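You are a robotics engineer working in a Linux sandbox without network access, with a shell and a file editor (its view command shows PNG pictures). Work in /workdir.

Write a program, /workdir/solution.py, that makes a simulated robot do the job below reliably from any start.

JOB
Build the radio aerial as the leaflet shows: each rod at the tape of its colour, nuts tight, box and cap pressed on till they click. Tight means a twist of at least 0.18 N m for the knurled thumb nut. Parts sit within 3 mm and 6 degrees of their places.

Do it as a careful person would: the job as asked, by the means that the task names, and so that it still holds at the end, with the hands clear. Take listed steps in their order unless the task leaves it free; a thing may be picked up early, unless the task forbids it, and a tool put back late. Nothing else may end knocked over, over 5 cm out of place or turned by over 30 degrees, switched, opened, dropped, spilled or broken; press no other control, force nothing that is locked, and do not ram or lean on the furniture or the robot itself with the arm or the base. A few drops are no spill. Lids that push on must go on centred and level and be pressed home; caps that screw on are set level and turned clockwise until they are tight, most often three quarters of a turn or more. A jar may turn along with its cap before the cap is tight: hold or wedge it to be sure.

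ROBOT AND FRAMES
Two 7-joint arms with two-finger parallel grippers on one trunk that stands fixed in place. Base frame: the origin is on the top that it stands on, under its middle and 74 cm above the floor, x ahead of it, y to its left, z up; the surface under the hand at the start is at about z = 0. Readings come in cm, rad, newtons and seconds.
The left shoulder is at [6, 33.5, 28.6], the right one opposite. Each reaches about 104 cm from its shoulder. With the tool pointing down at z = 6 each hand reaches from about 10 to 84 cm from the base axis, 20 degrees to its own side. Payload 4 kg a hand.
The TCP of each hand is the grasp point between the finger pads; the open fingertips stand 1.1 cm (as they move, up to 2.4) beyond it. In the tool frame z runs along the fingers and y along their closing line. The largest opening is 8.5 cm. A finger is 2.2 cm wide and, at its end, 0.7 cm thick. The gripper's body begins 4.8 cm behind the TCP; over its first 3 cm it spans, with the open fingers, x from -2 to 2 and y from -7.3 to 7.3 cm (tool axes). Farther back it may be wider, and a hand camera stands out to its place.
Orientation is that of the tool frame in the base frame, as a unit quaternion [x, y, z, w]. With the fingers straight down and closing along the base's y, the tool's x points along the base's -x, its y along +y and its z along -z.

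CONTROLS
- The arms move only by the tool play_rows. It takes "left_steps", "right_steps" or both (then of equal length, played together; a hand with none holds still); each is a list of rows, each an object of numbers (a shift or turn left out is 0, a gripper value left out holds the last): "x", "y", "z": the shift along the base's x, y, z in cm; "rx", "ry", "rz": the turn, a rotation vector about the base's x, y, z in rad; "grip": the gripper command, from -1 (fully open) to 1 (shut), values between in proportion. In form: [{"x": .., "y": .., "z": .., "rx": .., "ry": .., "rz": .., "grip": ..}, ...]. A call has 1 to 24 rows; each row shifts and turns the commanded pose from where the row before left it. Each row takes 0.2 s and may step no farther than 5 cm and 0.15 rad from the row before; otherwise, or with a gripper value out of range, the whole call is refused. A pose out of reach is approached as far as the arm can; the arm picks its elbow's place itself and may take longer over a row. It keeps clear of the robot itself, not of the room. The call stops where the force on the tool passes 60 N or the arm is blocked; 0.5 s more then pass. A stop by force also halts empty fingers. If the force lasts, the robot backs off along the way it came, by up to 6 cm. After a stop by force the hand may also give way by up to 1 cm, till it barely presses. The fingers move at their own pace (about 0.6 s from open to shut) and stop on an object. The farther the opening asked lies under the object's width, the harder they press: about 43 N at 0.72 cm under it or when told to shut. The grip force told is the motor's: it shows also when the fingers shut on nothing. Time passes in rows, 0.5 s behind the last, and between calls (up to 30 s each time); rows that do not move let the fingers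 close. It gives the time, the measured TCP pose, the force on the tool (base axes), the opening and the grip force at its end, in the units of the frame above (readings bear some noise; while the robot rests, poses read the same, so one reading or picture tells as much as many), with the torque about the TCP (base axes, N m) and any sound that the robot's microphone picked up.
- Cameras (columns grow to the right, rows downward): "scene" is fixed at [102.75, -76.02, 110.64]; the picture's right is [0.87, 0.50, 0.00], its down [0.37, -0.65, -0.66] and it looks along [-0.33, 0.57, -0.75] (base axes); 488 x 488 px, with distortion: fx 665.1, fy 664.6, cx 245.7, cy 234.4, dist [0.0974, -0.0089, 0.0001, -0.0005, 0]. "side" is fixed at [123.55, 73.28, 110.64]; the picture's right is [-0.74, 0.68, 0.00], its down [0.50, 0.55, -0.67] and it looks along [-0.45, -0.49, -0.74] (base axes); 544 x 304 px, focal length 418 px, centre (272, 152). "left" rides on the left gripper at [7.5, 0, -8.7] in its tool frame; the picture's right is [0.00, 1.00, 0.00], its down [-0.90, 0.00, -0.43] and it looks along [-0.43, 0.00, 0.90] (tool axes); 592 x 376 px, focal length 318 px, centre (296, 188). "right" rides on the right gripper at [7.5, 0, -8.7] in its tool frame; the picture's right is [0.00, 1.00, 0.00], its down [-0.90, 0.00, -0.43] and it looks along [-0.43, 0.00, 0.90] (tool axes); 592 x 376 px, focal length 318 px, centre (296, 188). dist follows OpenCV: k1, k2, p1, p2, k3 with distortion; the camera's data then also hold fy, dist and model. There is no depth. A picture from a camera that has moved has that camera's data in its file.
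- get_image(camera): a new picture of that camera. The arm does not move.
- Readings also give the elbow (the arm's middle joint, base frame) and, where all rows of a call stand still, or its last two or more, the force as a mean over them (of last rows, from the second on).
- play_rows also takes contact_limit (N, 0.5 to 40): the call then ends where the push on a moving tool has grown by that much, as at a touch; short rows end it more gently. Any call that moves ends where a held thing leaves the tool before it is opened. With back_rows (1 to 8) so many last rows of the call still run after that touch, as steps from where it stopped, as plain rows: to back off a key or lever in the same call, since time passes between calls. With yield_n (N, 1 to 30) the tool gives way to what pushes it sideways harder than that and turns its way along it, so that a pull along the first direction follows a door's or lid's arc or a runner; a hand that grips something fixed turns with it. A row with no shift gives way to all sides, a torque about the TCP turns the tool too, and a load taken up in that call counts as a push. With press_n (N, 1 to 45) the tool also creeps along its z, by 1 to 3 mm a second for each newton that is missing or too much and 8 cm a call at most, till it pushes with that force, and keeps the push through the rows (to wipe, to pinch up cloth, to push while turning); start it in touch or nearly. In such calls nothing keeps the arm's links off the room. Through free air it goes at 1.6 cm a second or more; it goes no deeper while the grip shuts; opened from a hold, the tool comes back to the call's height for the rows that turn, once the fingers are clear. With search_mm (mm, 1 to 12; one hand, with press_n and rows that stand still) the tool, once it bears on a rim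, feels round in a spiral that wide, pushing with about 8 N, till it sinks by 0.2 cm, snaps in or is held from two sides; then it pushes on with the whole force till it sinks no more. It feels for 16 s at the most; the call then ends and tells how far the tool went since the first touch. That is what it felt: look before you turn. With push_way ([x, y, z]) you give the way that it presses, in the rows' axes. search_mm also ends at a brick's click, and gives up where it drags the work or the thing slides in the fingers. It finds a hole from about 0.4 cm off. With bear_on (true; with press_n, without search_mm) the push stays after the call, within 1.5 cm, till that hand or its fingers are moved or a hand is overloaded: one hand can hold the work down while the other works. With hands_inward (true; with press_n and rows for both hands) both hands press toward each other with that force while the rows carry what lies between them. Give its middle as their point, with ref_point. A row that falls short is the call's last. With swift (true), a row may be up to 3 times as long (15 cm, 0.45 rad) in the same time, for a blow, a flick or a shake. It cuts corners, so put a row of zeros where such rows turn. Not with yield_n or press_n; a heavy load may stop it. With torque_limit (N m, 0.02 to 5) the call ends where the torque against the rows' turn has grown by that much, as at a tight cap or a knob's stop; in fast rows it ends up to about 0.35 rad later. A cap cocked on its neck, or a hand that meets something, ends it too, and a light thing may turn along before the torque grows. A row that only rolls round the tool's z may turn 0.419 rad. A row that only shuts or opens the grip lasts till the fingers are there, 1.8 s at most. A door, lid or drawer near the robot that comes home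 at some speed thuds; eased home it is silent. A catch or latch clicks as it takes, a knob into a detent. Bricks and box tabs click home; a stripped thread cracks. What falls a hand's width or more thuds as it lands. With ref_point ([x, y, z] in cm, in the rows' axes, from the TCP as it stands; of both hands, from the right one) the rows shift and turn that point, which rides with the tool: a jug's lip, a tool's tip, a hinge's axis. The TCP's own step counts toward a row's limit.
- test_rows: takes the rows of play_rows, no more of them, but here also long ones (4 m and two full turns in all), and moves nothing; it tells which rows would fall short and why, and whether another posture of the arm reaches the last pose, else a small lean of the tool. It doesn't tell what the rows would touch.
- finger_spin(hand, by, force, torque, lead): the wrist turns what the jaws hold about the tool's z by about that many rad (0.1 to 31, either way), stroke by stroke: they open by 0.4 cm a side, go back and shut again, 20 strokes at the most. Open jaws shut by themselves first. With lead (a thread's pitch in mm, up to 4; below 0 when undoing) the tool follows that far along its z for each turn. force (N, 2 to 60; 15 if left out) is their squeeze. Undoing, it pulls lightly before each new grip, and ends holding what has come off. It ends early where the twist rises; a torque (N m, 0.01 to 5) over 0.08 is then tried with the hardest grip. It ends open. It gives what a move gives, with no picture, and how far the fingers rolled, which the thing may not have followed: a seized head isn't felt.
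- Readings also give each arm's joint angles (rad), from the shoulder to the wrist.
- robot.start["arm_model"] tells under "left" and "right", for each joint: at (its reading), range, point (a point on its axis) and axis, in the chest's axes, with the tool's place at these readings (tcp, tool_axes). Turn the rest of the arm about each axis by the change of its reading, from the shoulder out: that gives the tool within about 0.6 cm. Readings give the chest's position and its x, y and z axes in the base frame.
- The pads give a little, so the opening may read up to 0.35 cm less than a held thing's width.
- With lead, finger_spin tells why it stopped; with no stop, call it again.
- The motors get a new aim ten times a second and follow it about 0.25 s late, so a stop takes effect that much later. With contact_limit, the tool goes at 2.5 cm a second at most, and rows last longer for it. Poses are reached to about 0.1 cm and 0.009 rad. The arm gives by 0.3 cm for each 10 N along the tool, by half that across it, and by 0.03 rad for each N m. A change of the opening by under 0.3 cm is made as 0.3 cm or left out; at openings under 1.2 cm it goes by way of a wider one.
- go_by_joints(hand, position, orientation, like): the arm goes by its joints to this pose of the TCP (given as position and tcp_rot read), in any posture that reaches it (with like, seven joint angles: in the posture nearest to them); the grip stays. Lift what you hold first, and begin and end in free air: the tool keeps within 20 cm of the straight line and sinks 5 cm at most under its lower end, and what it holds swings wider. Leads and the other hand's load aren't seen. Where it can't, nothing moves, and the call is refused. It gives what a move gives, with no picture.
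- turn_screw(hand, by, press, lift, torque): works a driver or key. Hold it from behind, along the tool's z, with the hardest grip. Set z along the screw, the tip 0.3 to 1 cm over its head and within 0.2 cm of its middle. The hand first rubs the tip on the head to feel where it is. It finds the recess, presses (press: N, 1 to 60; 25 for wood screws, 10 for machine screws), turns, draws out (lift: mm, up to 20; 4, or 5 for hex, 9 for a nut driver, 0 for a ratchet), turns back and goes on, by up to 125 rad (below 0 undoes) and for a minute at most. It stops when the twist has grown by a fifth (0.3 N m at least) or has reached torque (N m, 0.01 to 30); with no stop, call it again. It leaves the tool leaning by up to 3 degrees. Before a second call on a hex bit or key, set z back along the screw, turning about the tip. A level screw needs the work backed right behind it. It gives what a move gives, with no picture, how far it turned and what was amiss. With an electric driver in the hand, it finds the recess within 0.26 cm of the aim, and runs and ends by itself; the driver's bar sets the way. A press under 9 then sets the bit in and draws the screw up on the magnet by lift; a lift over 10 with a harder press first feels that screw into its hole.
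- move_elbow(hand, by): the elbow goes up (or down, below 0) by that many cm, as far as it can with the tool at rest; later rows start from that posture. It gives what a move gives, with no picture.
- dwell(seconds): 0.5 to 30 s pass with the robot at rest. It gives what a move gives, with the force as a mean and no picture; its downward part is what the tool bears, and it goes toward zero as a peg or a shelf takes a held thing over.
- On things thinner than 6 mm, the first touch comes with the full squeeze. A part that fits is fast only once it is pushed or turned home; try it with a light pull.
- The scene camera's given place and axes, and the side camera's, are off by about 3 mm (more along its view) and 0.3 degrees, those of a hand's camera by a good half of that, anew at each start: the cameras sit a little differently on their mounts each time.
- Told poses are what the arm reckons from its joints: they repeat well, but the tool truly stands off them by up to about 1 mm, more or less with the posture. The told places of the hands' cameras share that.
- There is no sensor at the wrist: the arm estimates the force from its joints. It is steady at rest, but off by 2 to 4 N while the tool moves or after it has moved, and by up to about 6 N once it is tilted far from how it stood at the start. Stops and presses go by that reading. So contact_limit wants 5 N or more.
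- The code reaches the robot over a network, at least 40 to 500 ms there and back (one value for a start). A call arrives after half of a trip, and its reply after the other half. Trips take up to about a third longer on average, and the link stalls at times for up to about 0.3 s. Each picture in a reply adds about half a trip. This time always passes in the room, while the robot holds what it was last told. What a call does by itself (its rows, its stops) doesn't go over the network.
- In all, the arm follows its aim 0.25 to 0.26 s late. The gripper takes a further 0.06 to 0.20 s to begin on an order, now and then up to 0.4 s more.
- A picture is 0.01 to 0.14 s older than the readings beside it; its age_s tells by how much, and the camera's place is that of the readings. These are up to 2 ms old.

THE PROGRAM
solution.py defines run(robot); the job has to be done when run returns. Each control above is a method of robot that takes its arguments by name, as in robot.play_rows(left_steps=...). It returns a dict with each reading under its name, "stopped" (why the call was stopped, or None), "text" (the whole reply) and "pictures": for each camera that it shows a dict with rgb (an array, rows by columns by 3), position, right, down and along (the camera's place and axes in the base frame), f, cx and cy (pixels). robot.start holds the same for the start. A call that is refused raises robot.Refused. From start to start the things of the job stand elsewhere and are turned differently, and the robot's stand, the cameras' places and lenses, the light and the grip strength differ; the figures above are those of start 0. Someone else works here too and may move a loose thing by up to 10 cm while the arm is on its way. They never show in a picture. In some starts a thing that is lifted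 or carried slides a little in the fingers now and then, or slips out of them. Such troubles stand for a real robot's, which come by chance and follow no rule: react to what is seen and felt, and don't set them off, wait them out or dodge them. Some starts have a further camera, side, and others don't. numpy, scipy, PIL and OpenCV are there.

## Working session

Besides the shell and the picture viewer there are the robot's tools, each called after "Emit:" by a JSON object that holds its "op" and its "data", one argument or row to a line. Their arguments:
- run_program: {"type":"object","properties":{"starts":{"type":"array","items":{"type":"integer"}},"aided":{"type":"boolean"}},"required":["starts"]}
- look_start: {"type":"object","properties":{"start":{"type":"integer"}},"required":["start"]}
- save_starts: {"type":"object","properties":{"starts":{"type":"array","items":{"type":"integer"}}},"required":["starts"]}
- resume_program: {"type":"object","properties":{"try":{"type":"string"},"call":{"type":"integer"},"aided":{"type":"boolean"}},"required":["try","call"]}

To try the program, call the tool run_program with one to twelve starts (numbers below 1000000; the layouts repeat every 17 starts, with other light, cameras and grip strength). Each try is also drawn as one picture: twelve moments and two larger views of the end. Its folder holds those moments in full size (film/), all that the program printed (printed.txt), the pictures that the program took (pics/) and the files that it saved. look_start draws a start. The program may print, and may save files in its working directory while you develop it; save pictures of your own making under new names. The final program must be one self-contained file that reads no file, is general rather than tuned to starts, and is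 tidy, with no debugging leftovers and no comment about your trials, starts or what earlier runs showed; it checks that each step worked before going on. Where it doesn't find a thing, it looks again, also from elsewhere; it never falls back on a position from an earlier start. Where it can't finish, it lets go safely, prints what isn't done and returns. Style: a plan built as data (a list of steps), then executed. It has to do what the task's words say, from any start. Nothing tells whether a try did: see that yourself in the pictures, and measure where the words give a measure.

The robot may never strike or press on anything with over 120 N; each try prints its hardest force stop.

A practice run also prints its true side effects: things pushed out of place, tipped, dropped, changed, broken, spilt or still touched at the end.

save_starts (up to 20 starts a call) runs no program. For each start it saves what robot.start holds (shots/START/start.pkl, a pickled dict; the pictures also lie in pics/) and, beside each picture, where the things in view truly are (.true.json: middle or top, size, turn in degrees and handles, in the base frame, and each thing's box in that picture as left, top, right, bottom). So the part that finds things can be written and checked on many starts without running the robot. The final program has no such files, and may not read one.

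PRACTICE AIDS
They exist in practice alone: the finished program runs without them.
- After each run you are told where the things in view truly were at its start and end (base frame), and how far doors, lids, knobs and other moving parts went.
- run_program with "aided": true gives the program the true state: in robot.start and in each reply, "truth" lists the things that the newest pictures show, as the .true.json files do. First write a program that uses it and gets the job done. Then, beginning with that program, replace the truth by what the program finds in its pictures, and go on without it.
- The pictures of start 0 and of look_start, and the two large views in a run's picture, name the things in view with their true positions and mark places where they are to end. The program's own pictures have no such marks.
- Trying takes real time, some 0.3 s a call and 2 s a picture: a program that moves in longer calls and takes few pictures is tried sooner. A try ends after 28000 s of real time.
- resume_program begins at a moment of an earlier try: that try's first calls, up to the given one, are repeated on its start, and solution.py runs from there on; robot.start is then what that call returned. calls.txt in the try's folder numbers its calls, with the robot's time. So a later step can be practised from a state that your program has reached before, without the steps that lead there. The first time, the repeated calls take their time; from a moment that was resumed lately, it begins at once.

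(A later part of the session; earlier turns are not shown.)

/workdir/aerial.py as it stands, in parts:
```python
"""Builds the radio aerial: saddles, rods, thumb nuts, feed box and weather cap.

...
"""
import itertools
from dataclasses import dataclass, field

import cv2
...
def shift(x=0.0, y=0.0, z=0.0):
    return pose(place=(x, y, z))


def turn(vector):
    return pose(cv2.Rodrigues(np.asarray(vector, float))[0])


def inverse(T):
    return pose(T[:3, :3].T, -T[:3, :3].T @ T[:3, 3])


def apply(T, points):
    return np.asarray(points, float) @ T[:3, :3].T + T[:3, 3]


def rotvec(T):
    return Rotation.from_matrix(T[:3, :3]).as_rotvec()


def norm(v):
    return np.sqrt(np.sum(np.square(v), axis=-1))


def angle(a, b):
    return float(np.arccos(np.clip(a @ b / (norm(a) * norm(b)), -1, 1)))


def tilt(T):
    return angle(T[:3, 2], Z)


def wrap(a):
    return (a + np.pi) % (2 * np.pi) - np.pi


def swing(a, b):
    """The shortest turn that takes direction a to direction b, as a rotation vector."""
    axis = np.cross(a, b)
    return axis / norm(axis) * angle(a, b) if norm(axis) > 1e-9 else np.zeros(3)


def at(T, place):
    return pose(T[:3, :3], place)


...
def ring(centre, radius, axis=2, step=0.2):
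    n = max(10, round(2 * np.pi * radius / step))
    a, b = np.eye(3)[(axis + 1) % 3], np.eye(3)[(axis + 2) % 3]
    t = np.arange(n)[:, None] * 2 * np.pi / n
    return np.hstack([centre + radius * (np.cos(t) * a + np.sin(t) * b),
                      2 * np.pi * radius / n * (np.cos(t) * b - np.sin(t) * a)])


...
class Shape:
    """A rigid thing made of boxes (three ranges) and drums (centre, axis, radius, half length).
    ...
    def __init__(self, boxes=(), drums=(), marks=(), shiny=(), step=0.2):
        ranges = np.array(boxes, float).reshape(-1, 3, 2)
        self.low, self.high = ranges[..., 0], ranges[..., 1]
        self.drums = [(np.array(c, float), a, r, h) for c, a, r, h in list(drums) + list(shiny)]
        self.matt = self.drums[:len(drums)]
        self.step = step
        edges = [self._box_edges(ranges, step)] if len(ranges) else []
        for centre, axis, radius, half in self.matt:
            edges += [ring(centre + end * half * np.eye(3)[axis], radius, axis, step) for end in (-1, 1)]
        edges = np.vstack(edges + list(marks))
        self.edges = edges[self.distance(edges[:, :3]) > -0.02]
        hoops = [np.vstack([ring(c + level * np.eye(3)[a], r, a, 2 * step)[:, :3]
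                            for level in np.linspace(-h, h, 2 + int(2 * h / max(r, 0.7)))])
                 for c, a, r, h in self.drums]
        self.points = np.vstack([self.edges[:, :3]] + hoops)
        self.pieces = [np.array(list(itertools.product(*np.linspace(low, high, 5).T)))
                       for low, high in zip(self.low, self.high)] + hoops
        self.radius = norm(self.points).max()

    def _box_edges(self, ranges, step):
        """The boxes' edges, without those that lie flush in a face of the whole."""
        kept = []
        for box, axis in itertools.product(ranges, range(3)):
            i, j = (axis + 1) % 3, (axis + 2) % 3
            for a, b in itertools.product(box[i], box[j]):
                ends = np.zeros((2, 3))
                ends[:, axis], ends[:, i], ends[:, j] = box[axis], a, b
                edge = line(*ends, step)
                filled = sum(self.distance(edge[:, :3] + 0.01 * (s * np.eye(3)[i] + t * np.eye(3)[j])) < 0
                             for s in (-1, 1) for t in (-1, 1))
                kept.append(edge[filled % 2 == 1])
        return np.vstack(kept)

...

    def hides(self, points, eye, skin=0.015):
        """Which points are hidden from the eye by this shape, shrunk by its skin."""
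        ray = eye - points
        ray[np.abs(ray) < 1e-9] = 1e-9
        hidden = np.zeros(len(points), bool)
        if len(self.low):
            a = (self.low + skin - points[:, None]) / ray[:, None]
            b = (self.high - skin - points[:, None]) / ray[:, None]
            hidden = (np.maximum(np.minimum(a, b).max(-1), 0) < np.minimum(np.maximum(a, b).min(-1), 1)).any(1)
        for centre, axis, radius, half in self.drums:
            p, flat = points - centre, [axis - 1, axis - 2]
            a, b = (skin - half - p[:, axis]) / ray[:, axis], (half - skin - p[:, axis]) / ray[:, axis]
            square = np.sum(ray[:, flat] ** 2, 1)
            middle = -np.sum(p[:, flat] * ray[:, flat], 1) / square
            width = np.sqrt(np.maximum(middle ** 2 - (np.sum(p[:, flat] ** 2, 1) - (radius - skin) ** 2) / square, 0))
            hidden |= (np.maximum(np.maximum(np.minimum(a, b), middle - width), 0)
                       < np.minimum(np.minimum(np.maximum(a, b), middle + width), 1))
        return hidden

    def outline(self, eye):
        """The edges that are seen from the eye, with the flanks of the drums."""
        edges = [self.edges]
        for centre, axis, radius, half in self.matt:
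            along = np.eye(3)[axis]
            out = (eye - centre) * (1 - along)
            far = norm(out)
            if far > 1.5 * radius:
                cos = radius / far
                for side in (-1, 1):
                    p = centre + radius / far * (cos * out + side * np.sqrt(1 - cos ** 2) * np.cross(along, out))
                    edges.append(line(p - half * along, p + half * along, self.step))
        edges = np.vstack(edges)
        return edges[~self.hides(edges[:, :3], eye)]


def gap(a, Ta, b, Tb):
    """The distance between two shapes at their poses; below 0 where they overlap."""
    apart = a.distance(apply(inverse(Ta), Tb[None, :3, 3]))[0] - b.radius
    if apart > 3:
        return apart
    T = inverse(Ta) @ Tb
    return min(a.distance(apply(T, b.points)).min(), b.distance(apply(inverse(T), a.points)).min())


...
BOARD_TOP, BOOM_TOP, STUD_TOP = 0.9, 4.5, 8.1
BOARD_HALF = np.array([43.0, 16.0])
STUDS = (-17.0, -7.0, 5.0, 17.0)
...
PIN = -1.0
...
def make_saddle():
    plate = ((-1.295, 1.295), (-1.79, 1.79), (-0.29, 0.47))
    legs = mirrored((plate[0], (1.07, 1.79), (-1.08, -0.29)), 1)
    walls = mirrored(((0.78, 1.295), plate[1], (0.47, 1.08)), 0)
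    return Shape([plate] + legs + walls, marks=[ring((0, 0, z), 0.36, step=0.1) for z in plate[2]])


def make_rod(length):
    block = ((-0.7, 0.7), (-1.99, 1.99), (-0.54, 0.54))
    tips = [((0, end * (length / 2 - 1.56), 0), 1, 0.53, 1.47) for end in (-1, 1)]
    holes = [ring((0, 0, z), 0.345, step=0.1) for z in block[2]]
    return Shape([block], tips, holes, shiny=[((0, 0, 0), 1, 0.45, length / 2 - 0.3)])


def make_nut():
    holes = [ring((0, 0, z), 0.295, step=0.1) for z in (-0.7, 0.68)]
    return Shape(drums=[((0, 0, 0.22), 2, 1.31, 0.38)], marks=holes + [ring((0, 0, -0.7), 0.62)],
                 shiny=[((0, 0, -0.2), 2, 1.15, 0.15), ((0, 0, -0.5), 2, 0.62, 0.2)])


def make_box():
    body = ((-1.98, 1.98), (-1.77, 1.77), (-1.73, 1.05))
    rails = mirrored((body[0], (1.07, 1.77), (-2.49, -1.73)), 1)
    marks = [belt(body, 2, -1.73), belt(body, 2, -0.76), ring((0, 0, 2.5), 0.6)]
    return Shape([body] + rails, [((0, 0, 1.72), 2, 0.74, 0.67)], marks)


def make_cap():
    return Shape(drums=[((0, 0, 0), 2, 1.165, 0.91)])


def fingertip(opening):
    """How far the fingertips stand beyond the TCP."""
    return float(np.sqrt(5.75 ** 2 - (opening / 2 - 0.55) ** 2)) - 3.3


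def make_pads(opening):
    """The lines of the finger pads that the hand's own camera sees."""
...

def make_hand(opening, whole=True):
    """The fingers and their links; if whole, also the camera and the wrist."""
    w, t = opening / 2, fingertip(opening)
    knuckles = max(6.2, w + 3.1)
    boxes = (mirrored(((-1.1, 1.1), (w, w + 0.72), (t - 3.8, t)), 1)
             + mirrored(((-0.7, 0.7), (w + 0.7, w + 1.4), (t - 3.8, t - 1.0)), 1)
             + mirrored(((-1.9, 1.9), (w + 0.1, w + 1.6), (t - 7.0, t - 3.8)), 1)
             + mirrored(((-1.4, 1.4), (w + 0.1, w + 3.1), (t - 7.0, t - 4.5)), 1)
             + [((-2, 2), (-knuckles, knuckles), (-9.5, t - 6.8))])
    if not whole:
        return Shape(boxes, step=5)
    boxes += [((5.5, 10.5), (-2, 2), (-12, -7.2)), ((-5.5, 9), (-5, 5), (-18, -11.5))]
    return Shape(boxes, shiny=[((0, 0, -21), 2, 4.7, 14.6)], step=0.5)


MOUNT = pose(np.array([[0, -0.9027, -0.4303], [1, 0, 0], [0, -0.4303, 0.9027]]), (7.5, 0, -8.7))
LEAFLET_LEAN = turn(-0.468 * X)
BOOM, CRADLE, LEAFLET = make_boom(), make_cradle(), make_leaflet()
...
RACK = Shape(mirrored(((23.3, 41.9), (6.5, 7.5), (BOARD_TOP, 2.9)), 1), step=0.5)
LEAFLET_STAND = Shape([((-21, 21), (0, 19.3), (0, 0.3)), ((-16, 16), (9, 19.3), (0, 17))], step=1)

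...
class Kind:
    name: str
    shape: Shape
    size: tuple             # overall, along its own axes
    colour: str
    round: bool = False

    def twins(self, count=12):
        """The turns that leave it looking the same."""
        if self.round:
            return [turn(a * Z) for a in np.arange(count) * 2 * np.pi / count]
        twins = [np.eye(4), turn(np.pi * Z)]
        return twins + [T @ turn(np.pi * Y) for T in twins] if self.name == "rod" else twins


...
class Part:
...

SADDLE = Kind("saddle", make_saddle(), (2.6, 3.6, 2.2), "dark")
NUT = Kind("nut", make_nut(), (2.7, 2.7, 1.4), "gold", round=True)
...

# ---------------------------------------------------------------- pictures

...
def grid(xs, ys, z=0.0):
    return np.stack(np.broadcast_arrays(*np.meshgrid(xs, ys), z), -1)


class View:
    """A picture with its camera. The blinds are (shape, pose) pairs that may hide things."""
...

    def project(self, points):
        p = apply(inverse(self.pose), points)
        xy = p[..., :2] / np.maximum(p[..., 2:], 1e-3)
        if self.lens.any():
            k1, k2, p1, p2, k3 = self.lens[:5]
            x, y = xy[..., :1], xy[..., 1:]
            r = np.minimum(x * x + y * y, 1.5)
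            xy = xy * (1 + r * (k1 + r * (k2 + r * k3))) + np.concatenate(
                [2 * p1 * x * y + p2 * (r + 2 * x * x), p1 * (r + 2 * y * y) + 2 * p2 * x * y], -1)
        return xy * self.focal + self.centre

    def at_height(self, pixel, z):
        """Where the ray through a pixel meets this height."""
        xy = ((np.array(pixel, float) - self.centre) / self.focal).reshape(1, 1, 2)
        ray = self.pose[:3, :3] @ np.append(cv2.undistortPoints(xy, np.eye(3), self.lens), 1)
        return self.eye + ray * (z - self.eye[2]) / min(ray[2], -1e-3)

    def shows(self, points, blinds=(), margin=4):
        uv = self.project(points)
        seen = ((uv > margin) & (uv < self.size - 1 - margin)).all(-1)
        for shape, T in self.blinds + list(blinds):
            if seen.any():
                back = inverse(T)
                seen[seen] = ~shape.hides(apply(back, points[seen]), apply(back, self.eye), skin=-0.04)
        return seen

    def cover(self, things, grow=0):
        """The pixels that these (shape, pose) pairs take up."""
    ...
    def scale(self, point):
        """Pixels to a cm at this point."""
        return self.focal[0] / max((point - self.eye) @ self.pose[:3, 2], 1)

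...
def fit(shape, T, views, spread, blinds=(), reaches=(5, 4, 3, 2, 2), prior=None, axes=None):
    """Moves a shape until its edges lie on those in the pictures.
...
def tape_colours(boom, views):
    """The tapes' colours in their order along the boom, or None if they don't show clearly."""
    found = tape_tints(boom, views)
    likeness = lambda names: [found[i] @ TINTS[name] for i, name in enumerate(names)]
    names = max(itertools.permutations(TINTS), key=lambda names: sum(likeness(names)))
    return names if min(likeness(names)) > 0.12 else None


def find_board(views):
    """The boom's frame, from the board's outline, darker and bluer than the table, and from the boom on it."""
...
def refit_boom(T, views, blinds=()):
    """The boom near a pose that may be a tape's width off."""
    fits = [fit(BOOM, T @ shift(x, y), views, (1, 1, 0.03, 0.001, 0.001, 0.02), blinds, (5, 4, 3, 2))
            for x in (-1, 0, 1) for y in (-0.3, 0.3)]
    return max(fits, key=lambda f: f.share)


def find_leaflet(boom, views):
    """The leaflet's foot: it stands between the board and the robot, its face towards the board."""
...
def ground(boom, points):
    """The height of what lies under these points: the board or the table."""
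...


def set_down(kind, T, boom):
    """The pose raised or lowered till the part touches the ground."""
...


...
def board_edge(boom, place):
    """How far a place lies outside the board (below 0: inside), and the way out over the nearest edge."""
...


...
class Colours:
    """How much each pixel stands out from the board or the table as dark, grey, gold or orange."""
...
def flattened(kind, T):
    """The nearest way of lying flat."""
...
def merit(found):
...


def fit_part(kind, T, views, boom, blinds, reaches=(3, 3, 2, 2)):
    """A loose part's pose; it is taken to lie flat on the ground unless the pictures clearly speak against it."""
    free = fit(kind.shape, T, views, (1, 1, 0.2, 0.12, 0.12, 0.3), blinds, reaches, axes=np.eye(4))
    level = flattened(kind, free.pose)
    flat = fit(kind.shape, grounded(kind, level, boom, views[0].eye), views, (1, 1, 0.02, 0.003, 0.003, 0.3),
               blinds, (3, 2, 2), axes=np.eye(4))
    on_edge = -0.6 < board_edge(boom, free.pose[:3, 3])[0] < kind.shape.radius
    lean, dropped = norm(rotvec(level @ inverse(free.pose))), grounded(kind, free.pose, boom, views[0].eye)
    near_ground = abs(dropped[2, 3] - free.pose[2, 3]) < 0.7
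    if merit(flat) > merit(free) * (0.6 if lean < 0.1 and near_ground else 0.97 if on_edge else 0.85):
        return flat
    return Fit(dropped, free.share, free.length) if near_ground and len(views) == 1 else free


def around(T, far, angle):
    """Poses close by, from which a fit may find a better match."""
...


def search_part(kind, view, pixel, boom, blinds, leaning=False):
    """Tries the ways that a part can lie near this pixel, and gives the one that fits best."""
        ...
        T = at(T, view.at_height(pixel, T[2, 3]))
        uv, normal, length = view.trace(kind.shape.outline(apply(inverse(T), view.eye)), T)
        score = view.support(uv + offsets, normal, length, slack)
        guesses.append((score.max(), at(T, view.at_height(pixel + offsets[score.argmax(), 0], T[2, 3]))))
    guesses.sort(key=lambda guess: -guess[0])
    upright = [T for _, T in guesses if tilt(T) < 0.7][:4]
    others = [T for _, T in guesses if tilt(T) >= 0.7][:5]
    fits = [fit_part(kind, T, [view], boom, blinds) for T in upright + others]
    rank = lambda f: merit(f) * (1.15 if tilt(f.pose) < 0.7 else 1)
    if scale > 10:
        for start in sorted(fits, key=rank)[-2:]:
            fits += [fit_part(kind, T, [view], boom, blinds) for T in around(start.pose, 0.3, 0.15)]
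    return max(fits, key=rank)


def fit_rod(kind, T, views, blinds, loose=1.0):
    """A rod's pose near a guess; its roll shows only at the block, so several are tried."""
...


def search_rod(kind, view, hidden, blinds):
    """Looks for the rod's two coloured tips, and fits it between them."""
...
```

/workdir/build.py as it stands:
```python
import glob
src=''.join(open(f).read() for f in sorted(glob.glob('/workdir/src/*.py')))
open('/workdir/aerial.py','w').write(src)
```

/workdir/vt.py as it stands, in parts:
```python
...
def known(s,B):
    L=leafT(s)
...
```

```bash
cd /workdir; cat $(ls -d runs/*_start0 | tail -1)/log.txt | cut -c1-900
```

```text
arrive [ 58.02 -14.01  14.15]
   dwell [ 0.   -0.01 -0.02]
   dwell [0. 0. 0.]
cam [ 50.56 -13.94  22.82]
{'x': 0.05} d [ 0.    0.02 -0.2 ] rot [0. 0. 0.] at [ 58.02 -14.    13.93] F [-1.6, 0.2, 1.7] dt 2.3 None
{'x': 0.05} d [0.12 0.05 0.07] rot [ 0.002 -0.002  0.   ] at [ 58.14 -13.95  14.  ] F [-1.6, -0.7, 2.0] dt 1.0 None
{'x': -0.1} d [-0.12 -0.07 -0.05] rot [-0.002  0.002 -0.   ] at [ 58.02 -14.02  13.95] F [0.0, -1.3, 0.4] dt 1.1 None
{'y': 0.1} d [-0.04  0.11  0.02] rot [0. 0. 0.] at [ 57.98 -13.91  13.97] F [-0.9, -0.3, 0.7] dt 1.0 None
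{'y': -0.2} d [-0.02 -0.17  0.02] rot [0. 0. 0.] at [ 57.96 -14.08  13.99] F [-1.3, 0.5, 1.7] dt 1.1 None
{'x': 0.03, 'y': 0.03} d [0.11 0.04 0.  ] rot [-0.    -0.002  0.   ] at [ 58.07 -14.04  13.99] F [-1.2, -0.3, 1.1] dt 1.0 None
{} d [-0.01 -0.01 -0.02] rot [ 0.     0.002 -0.   ] at [ 58.06 -14.05  13.97] F [-1.2, -0.3, 0.9] dt 1.0 None
{} d [0.   0.   0.01] rot [0. 0. 0.] at [ 58.06 -14.05  13.98] F [-1.4, -0.4, 1.1] dt 1.0 None
cam [ 50.61 -13.95  22.68]
x.1 +2still d [ 0.11 -0.02 -0.01] rot [0. 0. 0.] at [ 58.17 -14.07  13.97] F [-1.1, 0.0, 0.3] dt 2.0 None
   dwell [0.   0.   0.01]
down2 plain d [-0.06  0.04 -2.02] rot [0. 0. 0.] at [ 58.11 -14.03  11.96] F [-2.0, -1.3, 0.4] dt 1.7 None
   dwell [ 0.03 -0.04  0.02]
up2 d [-0.02  0.01  2.01] rot [ 0.002 -0.002  0.   ] at [ 58.12 -14.06  13.99] F [-2.1, 0.3, 1.1] dt 1.0 None
   dwell [-0.02 -0.01  0.02]
down2 contact d [ 0.02  0.02 -2.05] rot [0. 0. 0.] at [ 58.12 -14.05  11.96] F [-1.0, 0.3, 1.2] dt 2.8 None
   dwell [0.01 0.   0.01]
down2 contact d [ 0.01 -0.05 -2.02] rot [0. 0. 0.] at [ 58.14 -14.1    9.95] F [-0.2, -1.0, 1.9] dt 2.8 None
   dwell [0.   0.   0.05]
down2 contact long d [-0.01  0.02 -0.86] rot [0.002 0.002 0.   ] at [ 58.13 -14.08   9.14] F [-1.7, -0.3, 0.7] dt 1.7 stopped in row 1 (right hand): the force on the tool changed by as much as was asked; the commanded pose now lies on the row's line, as far along as the tool got
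   dwell [0.01 0.   0.01]
up d [-0.04 -0.01  6.01] rot [-0.    -0.002 -0.002] at [ 58.1  -14.09  15.16] F [-2.0, 1.2, 1.3] dt 1.2 None
rx.02 d [ 0.03 -0.01 -0.04] rot [0.02  0.002 0.   ] at [ 58.13 -14.1   15.12] F [-0.8, 0.0, 0.0] dt 1.0 None
rx-.01 d [-0.01 -0.01 -0.07] rot [-0.01  -0.004 -0.   ] at [ 58.12 -14.11  15.05] F [-1.3, -0.1, -0.6] dt 1.1 None
arrive [ 49.97 -24.93  13.95]
   dwell [ 0.03 -0.04  0.02]
   dwell [0. 0. 0.]
cam [ 50.03 -17.39  22.68]
{'x': 0.05} d [0. 0. 0.] rot [0. 0. 0.] at [ 50.   -24.97  13.97] F [-1.7, 0.9, 0.7] dt 1.5 None
{'x': 0.05} d [ 0.11  0.08 -0.01] rot [0. 0. 0.] at [ 50.11 -24.89  13.96] F [-2.8, -1.1, 0.5] dt 1.1 None
{'x': -0.1} d [-0.1  -0.07 -0.02] rot [0. 0. 0.] at [ 50.01 -24.96  13.94] F [-1.8, -1.1, 1.0] dt 1.0 None
{'y': 0.1} d [-0.08  0.11  0.02] rot [0. 0. 0.] at [ 49.93 -24.85  13.96] F [-1.0, -0.2, 1.1] dt 1.0 None
{'y': -0.2} d [ 0.   -0.18 -0.02] rot [0. 0. 0.] at [ 49.93 -25.03  13.94] F [-1.8, 1.0, 0.6] dt 1.1 None
{'x': 0.03, 'y': 0.03} d [0.11 0.07 0.05] rot [0. 0. 0.] at [ 50.04 -24.96  13.99] F [-2.1, 0.1, 1.5] dt 1.0 None
{} d [ 0.   -0.01 -0.01] rot [0. 0. 0.] at [ 50.04 -24.97  13.98] F [-2.1, 0.3, 1.4] dt 1.0 None
{} d [0. 0. 0.] rot [0. 0. 0.] at [ 50.04 -24.97  13.98] F [-2.1, 0.1, 1.4] dt 1.1 None
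cam [ 50.04 -17.4   22.68]
x.1 +2still d [ 0.12 -0.06 -0.01] rot [0. 0. 0.] at [ 50.16 -25.03  13.97] F [-1.8, 1.0, 0.9] dt 1.9 None
   dwell [0.   0.01 0.01]
down2 plain d [-0.12 -0.02 -2.03] rot [-0.001  0.001  0.   ] at [ 50.04 -25.04  11.95] F [-0.5, 1.3, 1.6] dt 1.6 None
   dwell [ 0.03 -0.01  0.04]
up2 d [-0.02  0.03  2.01] rot [ 0.001 -0.001 -0.   ] at [ 50.05 -25.02  14.  ] F [-0.2, -0.1, -0.6] dt 1.1 None
   dwell [ 0.02  0.   -0.03]
down2 contact d [ 0.07  0.01 -1.99] rot [0. 0. 0.] at [ 50.14 -25.01  11.98] F [-0.2, -0.4, 1.4] dt 2.9 None
   dwell [0.02 0.   0.03]
down2 contact d [ 0.   -0.04 -2.04] rot [0. 0. 0.] at [ 50.16 -25.05   9.97] F [-2.1, -1.2, 1.6] dt 2.8 None
   dwell [0.   0.   0.02]
down2 contact long d [-0.07  0.06 -2.02] rot [0. 0. 0.] at [ 50.09 -24.99   7.97] F [-1.4, -0.5, 0.1] dt 1.6 None
   dwell [0.   0.   0.03]
up d [-0.02 -0.08  6.03] rot [ 0.001 -0.001 -0.   ] at [ 50.07 -25.07  14.03] F [-1.5, -0.1, 0.5] dt 1.3 None
rx.02 d [ 0.08  0.07 -0.06] rot [0.018 0.001 0.   ] at [ 50.15 -25.    13.97] F [-0.5, -1.3, 0.8] dt 1.0 None
rx-.01 d [ 0.   -0.03 -0.03] rot [-0.008 -0.003 -0.   ] at [ 50.15 -25.03  13.94] F [-0.8, -0.5, 1.2] dt 1.1 None
{'stopped': None, 'text': 'right hand would fall short: row 2, 3 (row 2: joint 4 at its end (1 is at the shoulder); short by 12.7 cm and 0.0 rad; another posture of the arm reaches the last pose)', 'right hand would fall short': 'row 2, 3 (row 2: joint 4 at its end (1 is at the shoulder); short by 12.7 cm and 0.0 rad; another posture of the arm reaches the last pose)', 'truth': [{'name': 'rod saddle', 'centre': [72.6, -8.0, 2.0], 'size': [2.6, 3.6, 2.2], 'yaw': -23.0, 'tilt': 0, 'foot_top_z': [0.9, 3.1]}, {'name': 'red-tipped rod', 'centre': [58.0, 43.0, 2.6], 'size': [1.4, 31.4, 1.1], 'yaw': 90.0, 'tilt':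 15, 'foot_top_z': [1.9, 3.3]}, {'name': 'rod saddle', 'centre': [59.2, -35.3, 1.6], 'size': [2.6, 3.6, 2.2], 'yaw': -174.0, 'tilt': 17, 'foot_top_z': [0.0, 3.2]}, {'name': 'yellow-tipped rod', 'centre': [58.0, 33.4, 2.6], 'size': [1.4, 29.4, 1.1], 'yaw': 90.0, 'tilt': 15, 'foot_top_z':
{'stopped': None, 'text': 'every row is in reach', 'every row is in reach': '', 'truth': [{'name': 'rod saddle', 'centre': [72.6, -8.0, 2.0], 'size': [2.6, 3.6, 2.2], 'yaw': -23.0, 'tilt': 0, 'foot_top_z': [0.9, 3.1]}, {'name': 'red-tipped rod', 'centre': [58.0, 43.0, 2.6], 'size': [1.4, 31.4, 1.1], 'yaw': 90.0, 'tilt': 15, 'foot_top_z': [1.9, 3.3]}, {'name': 'rod saddle', 'centre': [59.2, -35.3, 1.6], 'size': [2.6, 3.6, 2.2], 'yaw': -174.0, 'tilt': 17, 'foot_top_z': [0.0, 3.2]}, {'name': 'yellow-tipped rod', 'centre': [58.0, 33.4, 2.6], 'size': [1.4, 29.4, 1.1], 'yaw': 90.0, 'tilt': 15, 'foot_top_z': [1.9, 3.3]}, {'name': 'rod saddle', 'centre': [73.6, -21.3, 2.0], 'size': [2.6, 3.6, 2.2], 'yaw': 15.0, 'tilt': 0, 'foot_top_z': [0.9, 3.1]}, {'name': 'green-tipped rod', 'centre': [58.0, 47.8, 2.6], 'size': [1.4, 27.4, 1.1], 'yaw': 90.0, 'tilt': 15, 'foot_top_z': [1.9, 3.3]}, {'name': 'rod
{'stopped': None, 'text': 'right hand would fall short: row 1, 2 (row 1: the arm would meet the other arm; short by 12.7 cm and 0.0 rad; another posture of the arm reaches the last pose)', 'right hand would fall short': 'row 1, 2 (row 1: the arm would meet the other arm; short by 12.7 cm and 0.0 rad; another posture of the arm reaches the last pose)', 'truth': [{'name': 'rod saddle', 'centre': [72.6, -8.0, 2.0], 'size': [2.6, 3.6, 2.2], 'yaw': -23.0, 'tilt': 0, 'foot_top_z': [0.9, 3.1]}, {'name': 'red-tipped rod', 'centre': [58.0, 43.0, 2.6], 'size': [1.4, 31.4, 1.1], 'yaw': 90.0, 'tilt': 15, 'foot_top_z':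 [1.9, 3.3]}, {'name': 'rod saddle', 'centre': [59.2, -35.3, 1.6], 'size': [2.6, 3.6, 2.2], 'yaw': -174.0, 'tilt': 17, 'foot_top_z': [0.0, 3.2]}, {'name': 'yellow-tipped rod', 'centre': [58.0, 33.4, 2.6], 'size': [1.4, 29.4, 1.1], 'yaw': 90.0, 'tilt': 15, 'foot_top_z': [1.9, 3.3]}, {'na
{'stopped': None, 'text': 'right hand would fall short: row 1 (row 1: joint 4 at its end (1 is at the shoulder); short by 10.8 cm and 0.0 rad; no clear posture reaches the last pose from here)', 'right hand would fall short': 'row 1 (row 1: joint 4 at its end (1 is at the shoulder); short by 10.8 cm and 0.0 rad; no clear posture reaches the last pose from here)', 'truth': [{'name': 'rod saddle', 'centre': [72.6, -8.0, 2.0], 'size': [2.6, 3.6, 2.2], 'yaw': -23.0, 'tilt': 0, 'foot_top_z': [0.9, 3.1]}, {'name': 'red-tipped rod', 'centre': [58.0, 43.0, 2.6], 'size': [1.4, 31.4, 1.1], 'yaw': 90.0, 'tilt': 15, 'foot_top_z': [1.9, 3.3]}, {'name': 'rod saddle', 'centre': [59.2, -35.3, 1.6], 'size': [2.6, 3.6, 2.2], 'yaw': -174.0, 'tilt': 17, 'foot_top_z': [0.0, 3.2]}, {'name': 'yellow-tipped rod', 'centre': [58.0, 33.4, 2.6], 'size': [1.4, 29.4, 1.1], 'yaw': 90.0, 'tilt': 15, 'foot_top_z': [1.9,
```

```bash
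cd /workdir; python3 - <<'E'
p='src/10_geometry.py'; s=open(p).read()
s=s.replace('''import itertools
from dataclasses import dataclass, field
''','''import copy
import heapq
import itertools
from dataclasses import dataclass
from functools import cached_property, lru_cache
''')
a=s.index('        hoops = ['); b=s.index('    def _box_edges')
s=s[:a]+'''        self.pieces = [np.array(list(itertools.product(*np.linspace(low, high, 5).T))) for low, high in zip(self.low, self.high)]
        self.pieces += [np.vstack([ring(centre + level * np.eye(3)[axis], radius, axis, 2 * step)[:, :3]
                                   for level in np.linspace(-half, half, 2 + int(2 * half / max(radius, 0.7)))])
                        for centre, axis, radius, half in self.drums]
        self.points = np.vstack([self.edges[:, :3]] + self.pieces[len(self.low):])
        self.radius = norm(self.points).max()
        self.bounds = self.points.min(0), self.points.max(0)

    @cached_property
    def skin(self):
        """Points all over the surface."""
        spacing = max(0.5, 1.5 * self.step)
        lattices = [np.stack(np.meshgrid(*(np.linspace(a, b, 2 + int((b - a) / spacing)) for a, b in zip(low, high))), -1)
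                    for low, high in zip(self.low, self.high)]
        points = np.vstack([lattice.reshape(-1, 3) for lattice in lattices] + self.pieces[len(self.low):])
        return points[self.distance(points) > -0.02]

'''+s[b:]
s=s.replace('def hides(self, points, eye, skin=0.015):','def hides(self, points, eye, shrink=0.015):').replace('by this shape, shrunk by its skin."""','by this shape, made smaller by shrink."""')
a=s.index('    def hides'); b=s.index('    def outline')
s=s[:a]+s[a:b].replace('skin','shrink')+s[b:]
s=s[:s.index('\n\ndef gap(')]
open(p,'w').write(s)
p='src/30_fit.py'; s=open(p).read()
s=s.replace('skin=-0.04','shrink=-0.04')
s=s.replace('''    def project(self, points):''','''    def moved(self, T, blinds):
        """The same camera at another pose, to tell what it would show from there."""
        other = copy.copy(self)
        other.pose, other.eye, other.blinds = T, T[:3, 3], blinds
        return other

    def project(self, points):''')
open(p,'w').write(s)
p='src/20_things.py'; s=open(p).read()
s=s.replace('def make_hand(opening, whole=True):','@lru_cache(maxsize=None)\ndef make_hand(opening, whole=True):')
s=s.replace('''    colour: str
    round: bool = False
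''','''    colour: str
    closing: tuple          # the axes along which the fingers may close on it
    hold: float             # how far above its middle it is held
    depths: tuple           # how far the fingertips may reach past that point
    round: bool = False
''')
a=s.index('SADDLE = Kind')
s=s[:a]+'''SADDLE = Kind("saddle", make_saddle(), (2.6, 3.6, 2.2), "dark", (0, 1), 0.1, (0.55, 0.1))
NUT = Kind("nut", make_nut(), (2.7, 2.7, 1.4), "gold", (0,), 0.2, (0.5, 0.25), round=True)
BOX = Kind("box", make_box(), (4.0, 3.6, 5.0), "grey", (1, 0), -0.3, (0.7, 0.2))
CAP = Kind("cap", make_cap(), (2.4, 2.4, 1.9), "orange", (0,), 0.0, (0.4, 0.1), round=True)
RODS = {colour: Kind("rod", make_rod(length), (1.4, length, 1.1), colour, (0,), 0.0, (0.15, -0.05))
        for colour, length in (("red", 31.4), ("yellow", 29.4), ("green", 27.4), ("blue", 26.0))}
'''
s=s.replace('''LEAFLET_STAND =''','''POSTS = Shape(shiny=[((x, y, 18), 2, 6.5, 18) for x, y in ((0, 0), (6, 33.5), (6, -33.5))], step=0.8)
LEAFLET_STAND =''')
open(p,'w').write(s)
E
cat > src/50_arm.py <<'E'


# ---------------------------------------------------------------- the arms

DOWN = pose(np.diag([-1.0, 1.0, -1.0]))
UPPER_ARM, FOREARM, WRIST = 42.1, 31.4, 30.95
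WIDEST = 8.5
TOUCH = 6.0     # N


class Trouble(Exception):
    """Something did not go as meant; the step is taken up anew."""


def tool_at(stance):
    """A stance is the tool's place, its lean from straight down (a rotation vector) and its twist."""
    return at(turn(stance[3:6]) @ turn(stance[6] * Z) @ DOWN, stance[:3])


def stances_between(a, b, stride):
    count = int(np.ceil(max(norm(b[:3] - a[:3]) / stride, (norm(b[3:6] - a[3:6]) + abs(b[6] - a[6])) / 0.14, 1e-6)))
    return list(np.linspace(a, b, count + 1)[1:])


def rows_along(stances):
    tools = [tool_at(stance) for stance in stances]
    return [dict(zip(("x", "y", "z", "rx", "ry", "rz"), map(float, [*(b - a)[:3, 3], *rotvec(b @ inverse(a))])))
            for a, b in zip(tools, tools[1:])]


class Arm:
    """One arm with its hand and camera. The readings are shared between the arms."""

    def __init__(self, robot, name, readings):
        self.robot, self.name, self.readings = robot, name, readings
        self.side = 1 if name == "left" else -1
        self.shoulder = np.add(readings["chest position"], readings["arm_model"][name]["point"][1])
        self.sounds = []
        self.held = None                    # the part in the hand
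        self.grasp = None                   # the tool's pose in that part's frame
        self.camera_error = np.eye(4)
        self.offset = np.zeros(3)           # from the TCP's reading to its place as the camera's data give it
        self.calibrate(readings["pictures"][name])

    @property
    def tool(self):
        return pose(Rotation.from_quat(self.readings[self.name + "_tcp_rot"]).as_matrix(),
                    self.readings[self.name + "_position"] + self.offset)

    @property
    def opening(self):
        return round(float(np.clip(self.readings[self.name + "_gripper_width"], 0, WIDEST)), 1)

    def calibrate(self, picture):
        """Finds how the camera truly sits on the hand, from where it sees the finger pads."""
        view = View(picture)
        T, pads = view.pose @ inverse(MOUNT), make_pads(self.readings[self.name + "_gripper_width"])
        fits = [fit(pads, at(T, T[:3, 3] + view.pose[:3, :3] @ start), [view], (0.15, 0.15, 0.3, 0.002, 0.002, 0.002),
                    reaches=(6, 4, 3, 2, 2), prior=T, axes=view.pose)
                for start in itertools.product((-0.2, 0, 0.2), (-0.15, 0.15), (-0.8, -0.4, 0, 0.4, 0.8))]
        best = max(fits, key=lambda f: f.share)
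        if best.share > 0.7:
            self.camera_error = inverse(T) @ best.pose
        self.take(picture)

    def take(self, picture):
        T = View(picture).pose @ inverse(MOUNT)
        self.offset = T[:3, 3] - self.readings[self.name + "_position"]
        self.view = View(picture, T @ inverse(self.camera_error) @ inverse(T), [(make_hand(self.opening, False), T)])
        self.view.tool = T
        return self.view

    def picture(self):
        return self.robot.get_image(camera=self.name)["pictures"][self.name]

    def look(self):
        return self.take(self.picture())

    def call(self, control, **arguments):
        reply = getattr(self.robot, control)(**arguments)
        self.readings.update(reply)
        if reply.get("heard"):
            self.sounds.append(str(reply["heard"]))
        return reply["stopped"]

    def play(self, rows, **arguments):
        """Plays any number of rows, and tells why they were stopped, if they were."""
        for first in range(0, len(rows), 24):
            stopped = self.call("play_rows", **{self.name + "_steps": rows[first:first + 24]}, **arguments)
            if stopped:
                return stopped
        return None

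    def set_opening(self, opening):
        if opening == 0 or abs(opening - self.opening) > 0.25:
            self.play([{"grip": float(np.clip(1 - 2 * opening / WIDEST, -1, 1))}])

    def wrist(self, T):
        return T[:3, 3] - WRIST * T[:3, 2] - self.shoulder

    def stance(self, T, wound=2.75):
        """The stance for a tool pose; of the twists that give it, the one nearest to being so far wound."""
        lean = swing(-Z, T[:3, 2])
        level = turn(-lean) @ T @ DOWN
        middle = np.arctan2(*self.wrist(T)[1::-1]) + self.side * wound
        return np.array([*T[:3, 3], *lean, middle + wrap(np.arctan2(level[1, 0], level[0, 0]) - middle)])

    def now(self):
        return self.stance(self.tool, np.pi - self.readings[self.name + "_joint angles"][6])

    def elbow(self, T):
        wrist = self.wrist(T)
        far = norm(wrist)
        along = (UPPER_ARM ** 2 - FOREARM ** 2 + far ** 2) / (2 * far)
        up = Z - wrist * wrist[2] / far ** 2
        return wrist * along / far + up / norm(up) * np.sqrt(max(UPPER_ARM ** 2 - along ** 2, 0))

    def reaches(self, T, spare=0.0):
        """Whether the arm gets there with its elbow up, in front of its shoulder and away from its joints' ends."""
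        wrist = self.wrist(T)
        return (27 + spare < norm(wrist) < 72.3 - spare and norm(wrist[:2]) > 23 + spare and wrist[0] > -3
                and angle(wrist - self.elbow(T), T[:3, 2]) < 1.95)

    def twists_to(self, stance):
        wrist = self.wrist(tool_at(stance))
        return -0.15 < self.side * (stance[6] - np.arctan2(wrist[1], wrist[0])) < 5.5

    def drawn_in(self, stance):
        """The stance moved level, towards or away from the shoulder, till it is in reach."""
        wrist = self.wrist(tool_at(stance))
        flat = norm(wrist[:2])
        change = np.clip(flat, 28, np.sqrt(max(71.5 ** 2 - wrist[2] ** 2, 28 ** 2))) / flat - 1
        return stance + np.pad(wrist[:2] * change, (0, 5))

    def parking(self):
        way = self.side * 0.42
        return tool_at(np.array([*(self.shoulder[:2] + 42 * np.array([np.cos(way), np.sin(way)])), 33, 0, 0, 0, way + self.side * 0.6]))

    def can_follow(self, stances):
        reply = self.robot.test_rows(**{self.name + "_steps": rows_along([self.now()] + list(stances))})
        return "fall short" not in reply["text"]

    def follow(self, stances, stride):
        """Goes through free air along these stances, with a halt at each."""
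        rows, last = [], self.now()
        for stance in stances:
            if norm(stance - last) > 0.01:
                rows += rows_along([last] + stances_between(last, stance, stride)) + [{}]
                last = stance
        stopped = self.play(rows)
        self.check_hold()
        if stopped or norm(self.tool[:3, 3] - last[:3]) > 1:
            raise Trouble(f"the {self.name} arm did not get to its goal ({stopped or 'out of reach'})")

    def near(self, T):
        stance, now = self.stance(T), self.now()
        stance[6] = now[6] + wrap(stance[6] - now[6])
        return stance

    def glide(self, T, stride=2.0):
        self.follow([self.near(T)], stride)

    def creep(self, T, stride=0.3):
        """Goes to a pose close by, gently, and stops at a touch. Gives the distance that is left."""
        self.play(rows_along([self.now()] + stances_between(self.now(), self.near(T), stride)), contact_limit=TOUCH)
        self.check_hold()
        return norm(T[:3, 3] - self.tool[:3, 3])

    def check_hold(self):
        if self.held and self.opening < min(self.held.kind.size) - 0.45:
            part, self.held = self.held, None
            raise Trouble(f"the {part.kind.name} slipped out of the fingers")
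E
cat > src/60_bench.py <<'E'


# ---------------------------------------------------------------- what is known about the bench

class Bench:
    """Where the boom, the leaflet and the parts are."""

    def __init__(self, boom, leaflet):
        self.boom, self.leaflet = boom, leaflet
        self.loose = []
        self.mounted = {}       # by step: the part's pose in the boom's frame

    def aerial(self):
        return [(BOOM, self.boom), (CRADLE, self.boom)] + [(step.kind.shape, self.boom @ T) for step, T in self.mounted.items()]

    def fixtures(self):
        return self.aerial() + [(RACK, self.boom), (LEAFLET, self.leaflet @ shift(y=-0.7) @ LEAFLET_LEAN),
                                (LEAFLET_STAND, self.leaflet), (POSTS, np.eye(4))]

    def blinds(self, part=None):
        """What may hide a part."""
        return self.aerial() + [other.solid for other in self.loose if other is not part and part is not None
                                and norm(other.place - part.place) < other.kind.shape.radius + part.kind.shape.radius + 2]

    def cloud(self, without=None):
        """Points all over what is in the way."""
        things = self.fixtures() + [part.solid for part in self.loose if part is not without]
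        return np.vstack([apply(T, shape.skin) for shape, T in things])

    def room(self, shape, T, cloud):
        """How far a shape is from the cloud (2 at most), and how far it is above the ground."""
        local = apply(inverse(T), cloud)
        near = local[((local > shape.bounds[0] - 2) & (local < shape.bounds[1] + 2)).all(1)]
        points = apply(T, shape.points)
        points = points[points[:, 2] < points[:, 2].min() + BOARD_TOP]
        return shape.distance(near).min(initial=2), np.min(points[:, 2] - ground(self.boom, points))

    def free_spots(self, part):
        """Places on the board with room all round, each with the room that it has."""
        cloud = self.cloud(part)
        cloud = cloud[cloud[:, 2] < 12][::3, :2]
        spots = apply(self.boom, grid(np.arange(-39, 20, 2), np.arange(-12, 12.1, 2), BOARD_TOP).reshape(-1, 3))
        return [(spot, room) for spot in spots if (room := norm(cloud - spot[:2]).min()) > 4]

    def track_boom(self, view, blinds=()):
        """Measures the boom anew, and tells whether the picture bears it out."""
        blinds = self.aerial()[1:] + list(blinds)
        found = fit(BOOM, self.boom, [view], (0.5, 0.5, 0.02, 0.001, 0.001, 0.01), blinds, (4, 3, 2, 2), prior=self.level_boom())
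        if found.share < 0.6:
            found = max(found, refit_boom(self.level_boom(), [view], blinds), key=lambda f: f.share)
        if found.share > 0.45 and found.length > 15 * view.scale(apply(self.boom, BOOM_TOP * Z)):
            self.boom = found.pose
            return True
        return False

    def level_boom(self):
        return shift(*self.boom[:2, 3]) @ turn(np.arctan2(self.boom[1, 0], self.boom[0, 0]) * Z)

    def in_sight(self, kind, T, view, blinds):
        """The share of a part's outline that the picture can show."""
        outline = kind.shape.outline(apply(inverse(T), view.eye))
        return view.shows(apply(T, outline[:, :3]), blinds).mean()

    def credible(self, kind, found, view, colours, blinds):
        if kind.name == "rod":
            return found.share > 0.55 and found.length > 8 * view.scale(found.pose[:3, 3])
        fill = colours.fill(kind, view.cover([(kind.shape, found.pose)]))
        return (found.share > (0.62 if kind.round else 0.52 if kind is BOX else 0.45) and fill > (0.45 if kind is NUT else 0.52)
                and self.in_sight(kind, found.pose, view, blinds) > 0.6)

    def refit(self, part, view, colours, thorough):
        """A known part's pose in a new picture, or None if it isn't there."""
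        kind, blinds = part.kind, self.blinds(part)
        if kind.name == "rod":
            found = fit_rod(kind, part.pose, [view], blinds)
        else:
            starts = [part.pose] + (around(part.pose, 0.3, 0.15) if thorough else [])
            found = max((fit_part(kind, T, [view], self.boom, blinds, (5, 4, 3, 2)) for T in starts), key=merit)
            if thorough and (part.seen_from > 28 or found.share < 0.65):
                for leaning in (False, True):
                    other = search_part(kind, view, view.project(part.place), self.boom, blinds, leaning)
                    found = max(other, found, key=rank)
                    if found.share > 0.6:
                        break
        return found if self.credible(kind, found, view, colours, blinds) else None

    def update(self, view, target=None, held=()):
        """Checks the known parts against a picture, and takes in those that are new in it."""
        colours = Colours(view, self.boom, self.fixtures() + list(held))
        for part in list(self.loose):
            distance = norm(part.place - view.eye)
            if self.in_sight(part.kind, part.pose, view, self.blinds(part) + list(held)) < (0.45 if part.kind.name == "rod" else 0.75):
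                continue
            close = target is not None and norm(part.place - target.place) < 8 and part.seen_from > 28
            found = self.refit(part, view, colours, part is target or close)
            if found is None:
                if distance < 1.5 * part.seen_from or part is target:
                    self.loose.remove(part)
            elif part is target or distance < 1.2 * part.seen_from:
                part.pose = found.pose
                part.seen_from = distance if part is target or close or distance > 28 else part.seen_from
        for kind in RODS.values():
            if all(known.kind is not kind for known in self.loose + list(self.mounted)) and not held:
                hidden = view.cover([self.fixtures()[0]] + self.fixtures()[-3:] + view.blinds, 2)
                found = search_rod(kind, view, hidden, self.aerial())
                if found and found.share > 0.6:
                    self.loose.append(Part(kind, found.pose, norm(found.pose[:3, 3] - view.eye)))
        for kind in (BOX, CAP, NUT, SADDLE):
            for _, pixel in colours.spots(kind, view.cover([part.solid for part in self.loose], 2))[:6]:
                if any(np.min(part.kind.shape.distance(apply(inverse(part.pose), [view.at_height(pixel, 2)]))) < 0.3 for part in self.loose):
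                    continue
                found = search_part(kind, view, np.array(pixel), self.boom, self.aerial())
                if self.credible(kind, found, view, colours, self.aerial()):
                    self.loose.append(Part(kind, found.pose, max(norm(found.pose[:3, 3] - view.eye), 29)))
E
python3 - <<'E'
p='/workdir/src/45_parts.py'; s=open(p).read()
s=s.replace('''    rank = lambda f: merit(f) * (1.15 if tilt(f.pose) < 0.7 else 1)
''','')
s=s.replace('''def fit_part''','''def rank(found):
    """Of two poses that fit about equally well, the upright one is the likelier."""
    return merit(found) * (1.15 if tilt(found.pose) < 0.7 else 1)


def fit_part''')
open(p,'w').write(s)
E
cat > src/70_plan.py <<'E'


# ---------------------------------------------------------------- planning moves

STAND_OFF = 5.5     # the hand halts this far behind a grasp to look once more


@dataclass(eq=False)
class Move:
    """One hand takes a part and sets it somewhere: on its seat if final, else on the board."""
    arm: Arm
    grasp: np.ndarray       # the tool's pose in the part's frame
    width: float
    opening: float
    goal: np.ndarray
    final: bool


def backed_off(T, by):
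    return T @ shift(z=-by)


def grasps(kind, T):
    """The ways to hold a part that lies so: the tool's pose in its frame, the width held, and a cost."""
    if not kind.round:
        lines = [(side * np.eye(3)[axis], axis) for axis in kind.closing for side in (-1, 1)]
    else:
        level = np.arctan2(T[2, 0], -T[2, 1]) if abs(T[2, 2]) < 0.99 else 0.0
        lines = [(np.array([np.cos(level + a), np.sin(level + a), 0]), 0) for a in np.arange(12) * np.pi / 6]
    for (closing, axis), pitch, depth in itertools.product(lines, wrap(np.arange(24) * np.pi / 12), kind.depths):
        way = turn(pitch * closing)[:3, :3] @ -Z
        if (T[:3, :3] @ way)[2] < -0.45:
            width = kind.size[axis]
            place = kind.hold * Z + (depth - fingertip(width)) * way
            cost = 0.15 * kind.closing.index(axis) + 0.2 * kind.depths.index(depth)
            yield pose(np.column_stack([np.cross(closing, way), closing, way]), place), width, abs(pitch), cost


class Planner:
    """Finds the moves that bring one part nearer to its seat."""

    def __init__(self, bench, arms, active, part):
        self.bench, self.arms, self.active, self.part = bench, arms, active, part
        self.cloud = bench.cloud(part)
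        self.tall = self.cloud[self.cloud[:, 2] > 12][::5]

    def usable(self, arm, T, above):
        return arm.reaches(T, 0.4) and arm.reaches(above, 0.2) and arm.twists_to(arm.stance(T))

    def room(self, arm, T, width, opening):
        """The least room that the hand has as it comes in, closes and leaves; below 0 if it can't."""
        least = 2.0
        for hand, back in ((opening, 0), (width, 0), (opening, 1.5), (opening, 3.5), (opening, STAND_OFF)):
            beside, above = self.bench.room(make_hand(round(hand, 1)), backed_off(T, back), self.cloud)
            least = min(least, beside - 0.15)
            if least < 0 or above < 0.18:
                return -1
        forearm = np.linspace(arm.wrist(T), arm.elbow(T), 6) + arm.shoulder
        return least if norm(forearm[:, None] - self.tall).min() > 8 else -1

    def moves(self, source, goals, final, arms=None):
        """The moves from the source to one of the goals, the best first."""
        heap, rooms, order = [], {}, itertools.count()
        for arm, (grasp, width, pitch, cost) in itertools.product(arms or self.arms, list(grasps(self.part.kind, source))):
            pick = source @ grasp
            if (final and pitch > 0.3) or not self.usable(arm, pick, backed_off(pick, STAND_OFF)):
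                continue
            start = arm.stance(pick)
            cost += 1.5 * tilt(pick @ DOWN) + 0.06 * abs(start[6] - arm.now()[6]) + 0.3 * (arm is not self.active)
            for goal in goals:
                put = goal @ grasp
                if put[2, 2] < -0.45 and self.usable(arm, put, shift(z=5) @ put):
                    rolled = abs(arm.stance(put)[6] - start[6]) * (1 if self.part.kind.name == "rod" else 0.08)
                    move = Move(arm, grasp, width, width + 1.6, goal, final)
                    heap.append((cost + (3 if final else 1) * tilt(put @ DOWN) + rolled, next(order), False, move))
        heapq.heapify(heap)
        while heap:
            cost, _, checked, move = heapq.heappop(heap)
            if checked:
                yield move
                continue
            key = (move.arm, id(move.grasp))
            if key not in rooms:
                rooms[key] = max(((self.room(move.arm, source @ move.grasp, move.width, move.width + gap), gap) for gap in (1.6, 1.0)),
                                 key=lambda found: min(found[0], 0.4) + 0.4 * found[1] * (found[0] >= 0))
            room, gap = rooms[key]
            if room >= 0 and self.room(move.arm, shift(z=0.15) @ move.goal @ move.grasp, move.width, move.width + 0.9) >= 0:
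                move.opening = move.width + gap
                heapq.heappush(heap, (cost + 1.5 * max(0.8 - room, 0) + 0.5 * (1.6 - gap), next(order), True, move))

    def spots(self, source, seat, count):
        """Free places on the way to the seat, some way apart from each other."""
        def detour(entry):
            spot, room = entry
            hands = [arm for arm in self.arms if arm.reaches(at(DOWN, spot + 9 * Z), 2)]
            serves = any(arm.reaches(at(DOWN, seat[:3, 3] + 7 * Z), 0.2) for arm in hands)
            return (0.3 * (norm(spot - source[:3, 3]) + norm(spot - seat[:3, 3])) - 3 * min(room, 9) - 6 * len(hands) + 100 * (not serves)
                    + 2 * max(board_edge(self.bench.boom, spot)[0] + 7, 0))
        chosen = []
        for spot, _ in sorted(self.bench.free_spots(self.part), key=detour):
            if len(chosen) < count and all(norm(spot - other) > 5 for other in chosen):
                chosen.append(spot)
        return chosen

    def lying(self, spot, rest):
        """The part on a spot, resting so, in all its yaws that have room."""
        kind, boom = self.part.kind, self.bench.boom
        poses = [set_down(kind, at(boom @ turn(yaw * Z) @ rest, spot), boom) for yaw in np.arange(12) * np.pi / 6]
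        return [T for T in poses if kind.name != "rod" or (self.bench.room(kind.shape, T, self.cloud)[0] > 1
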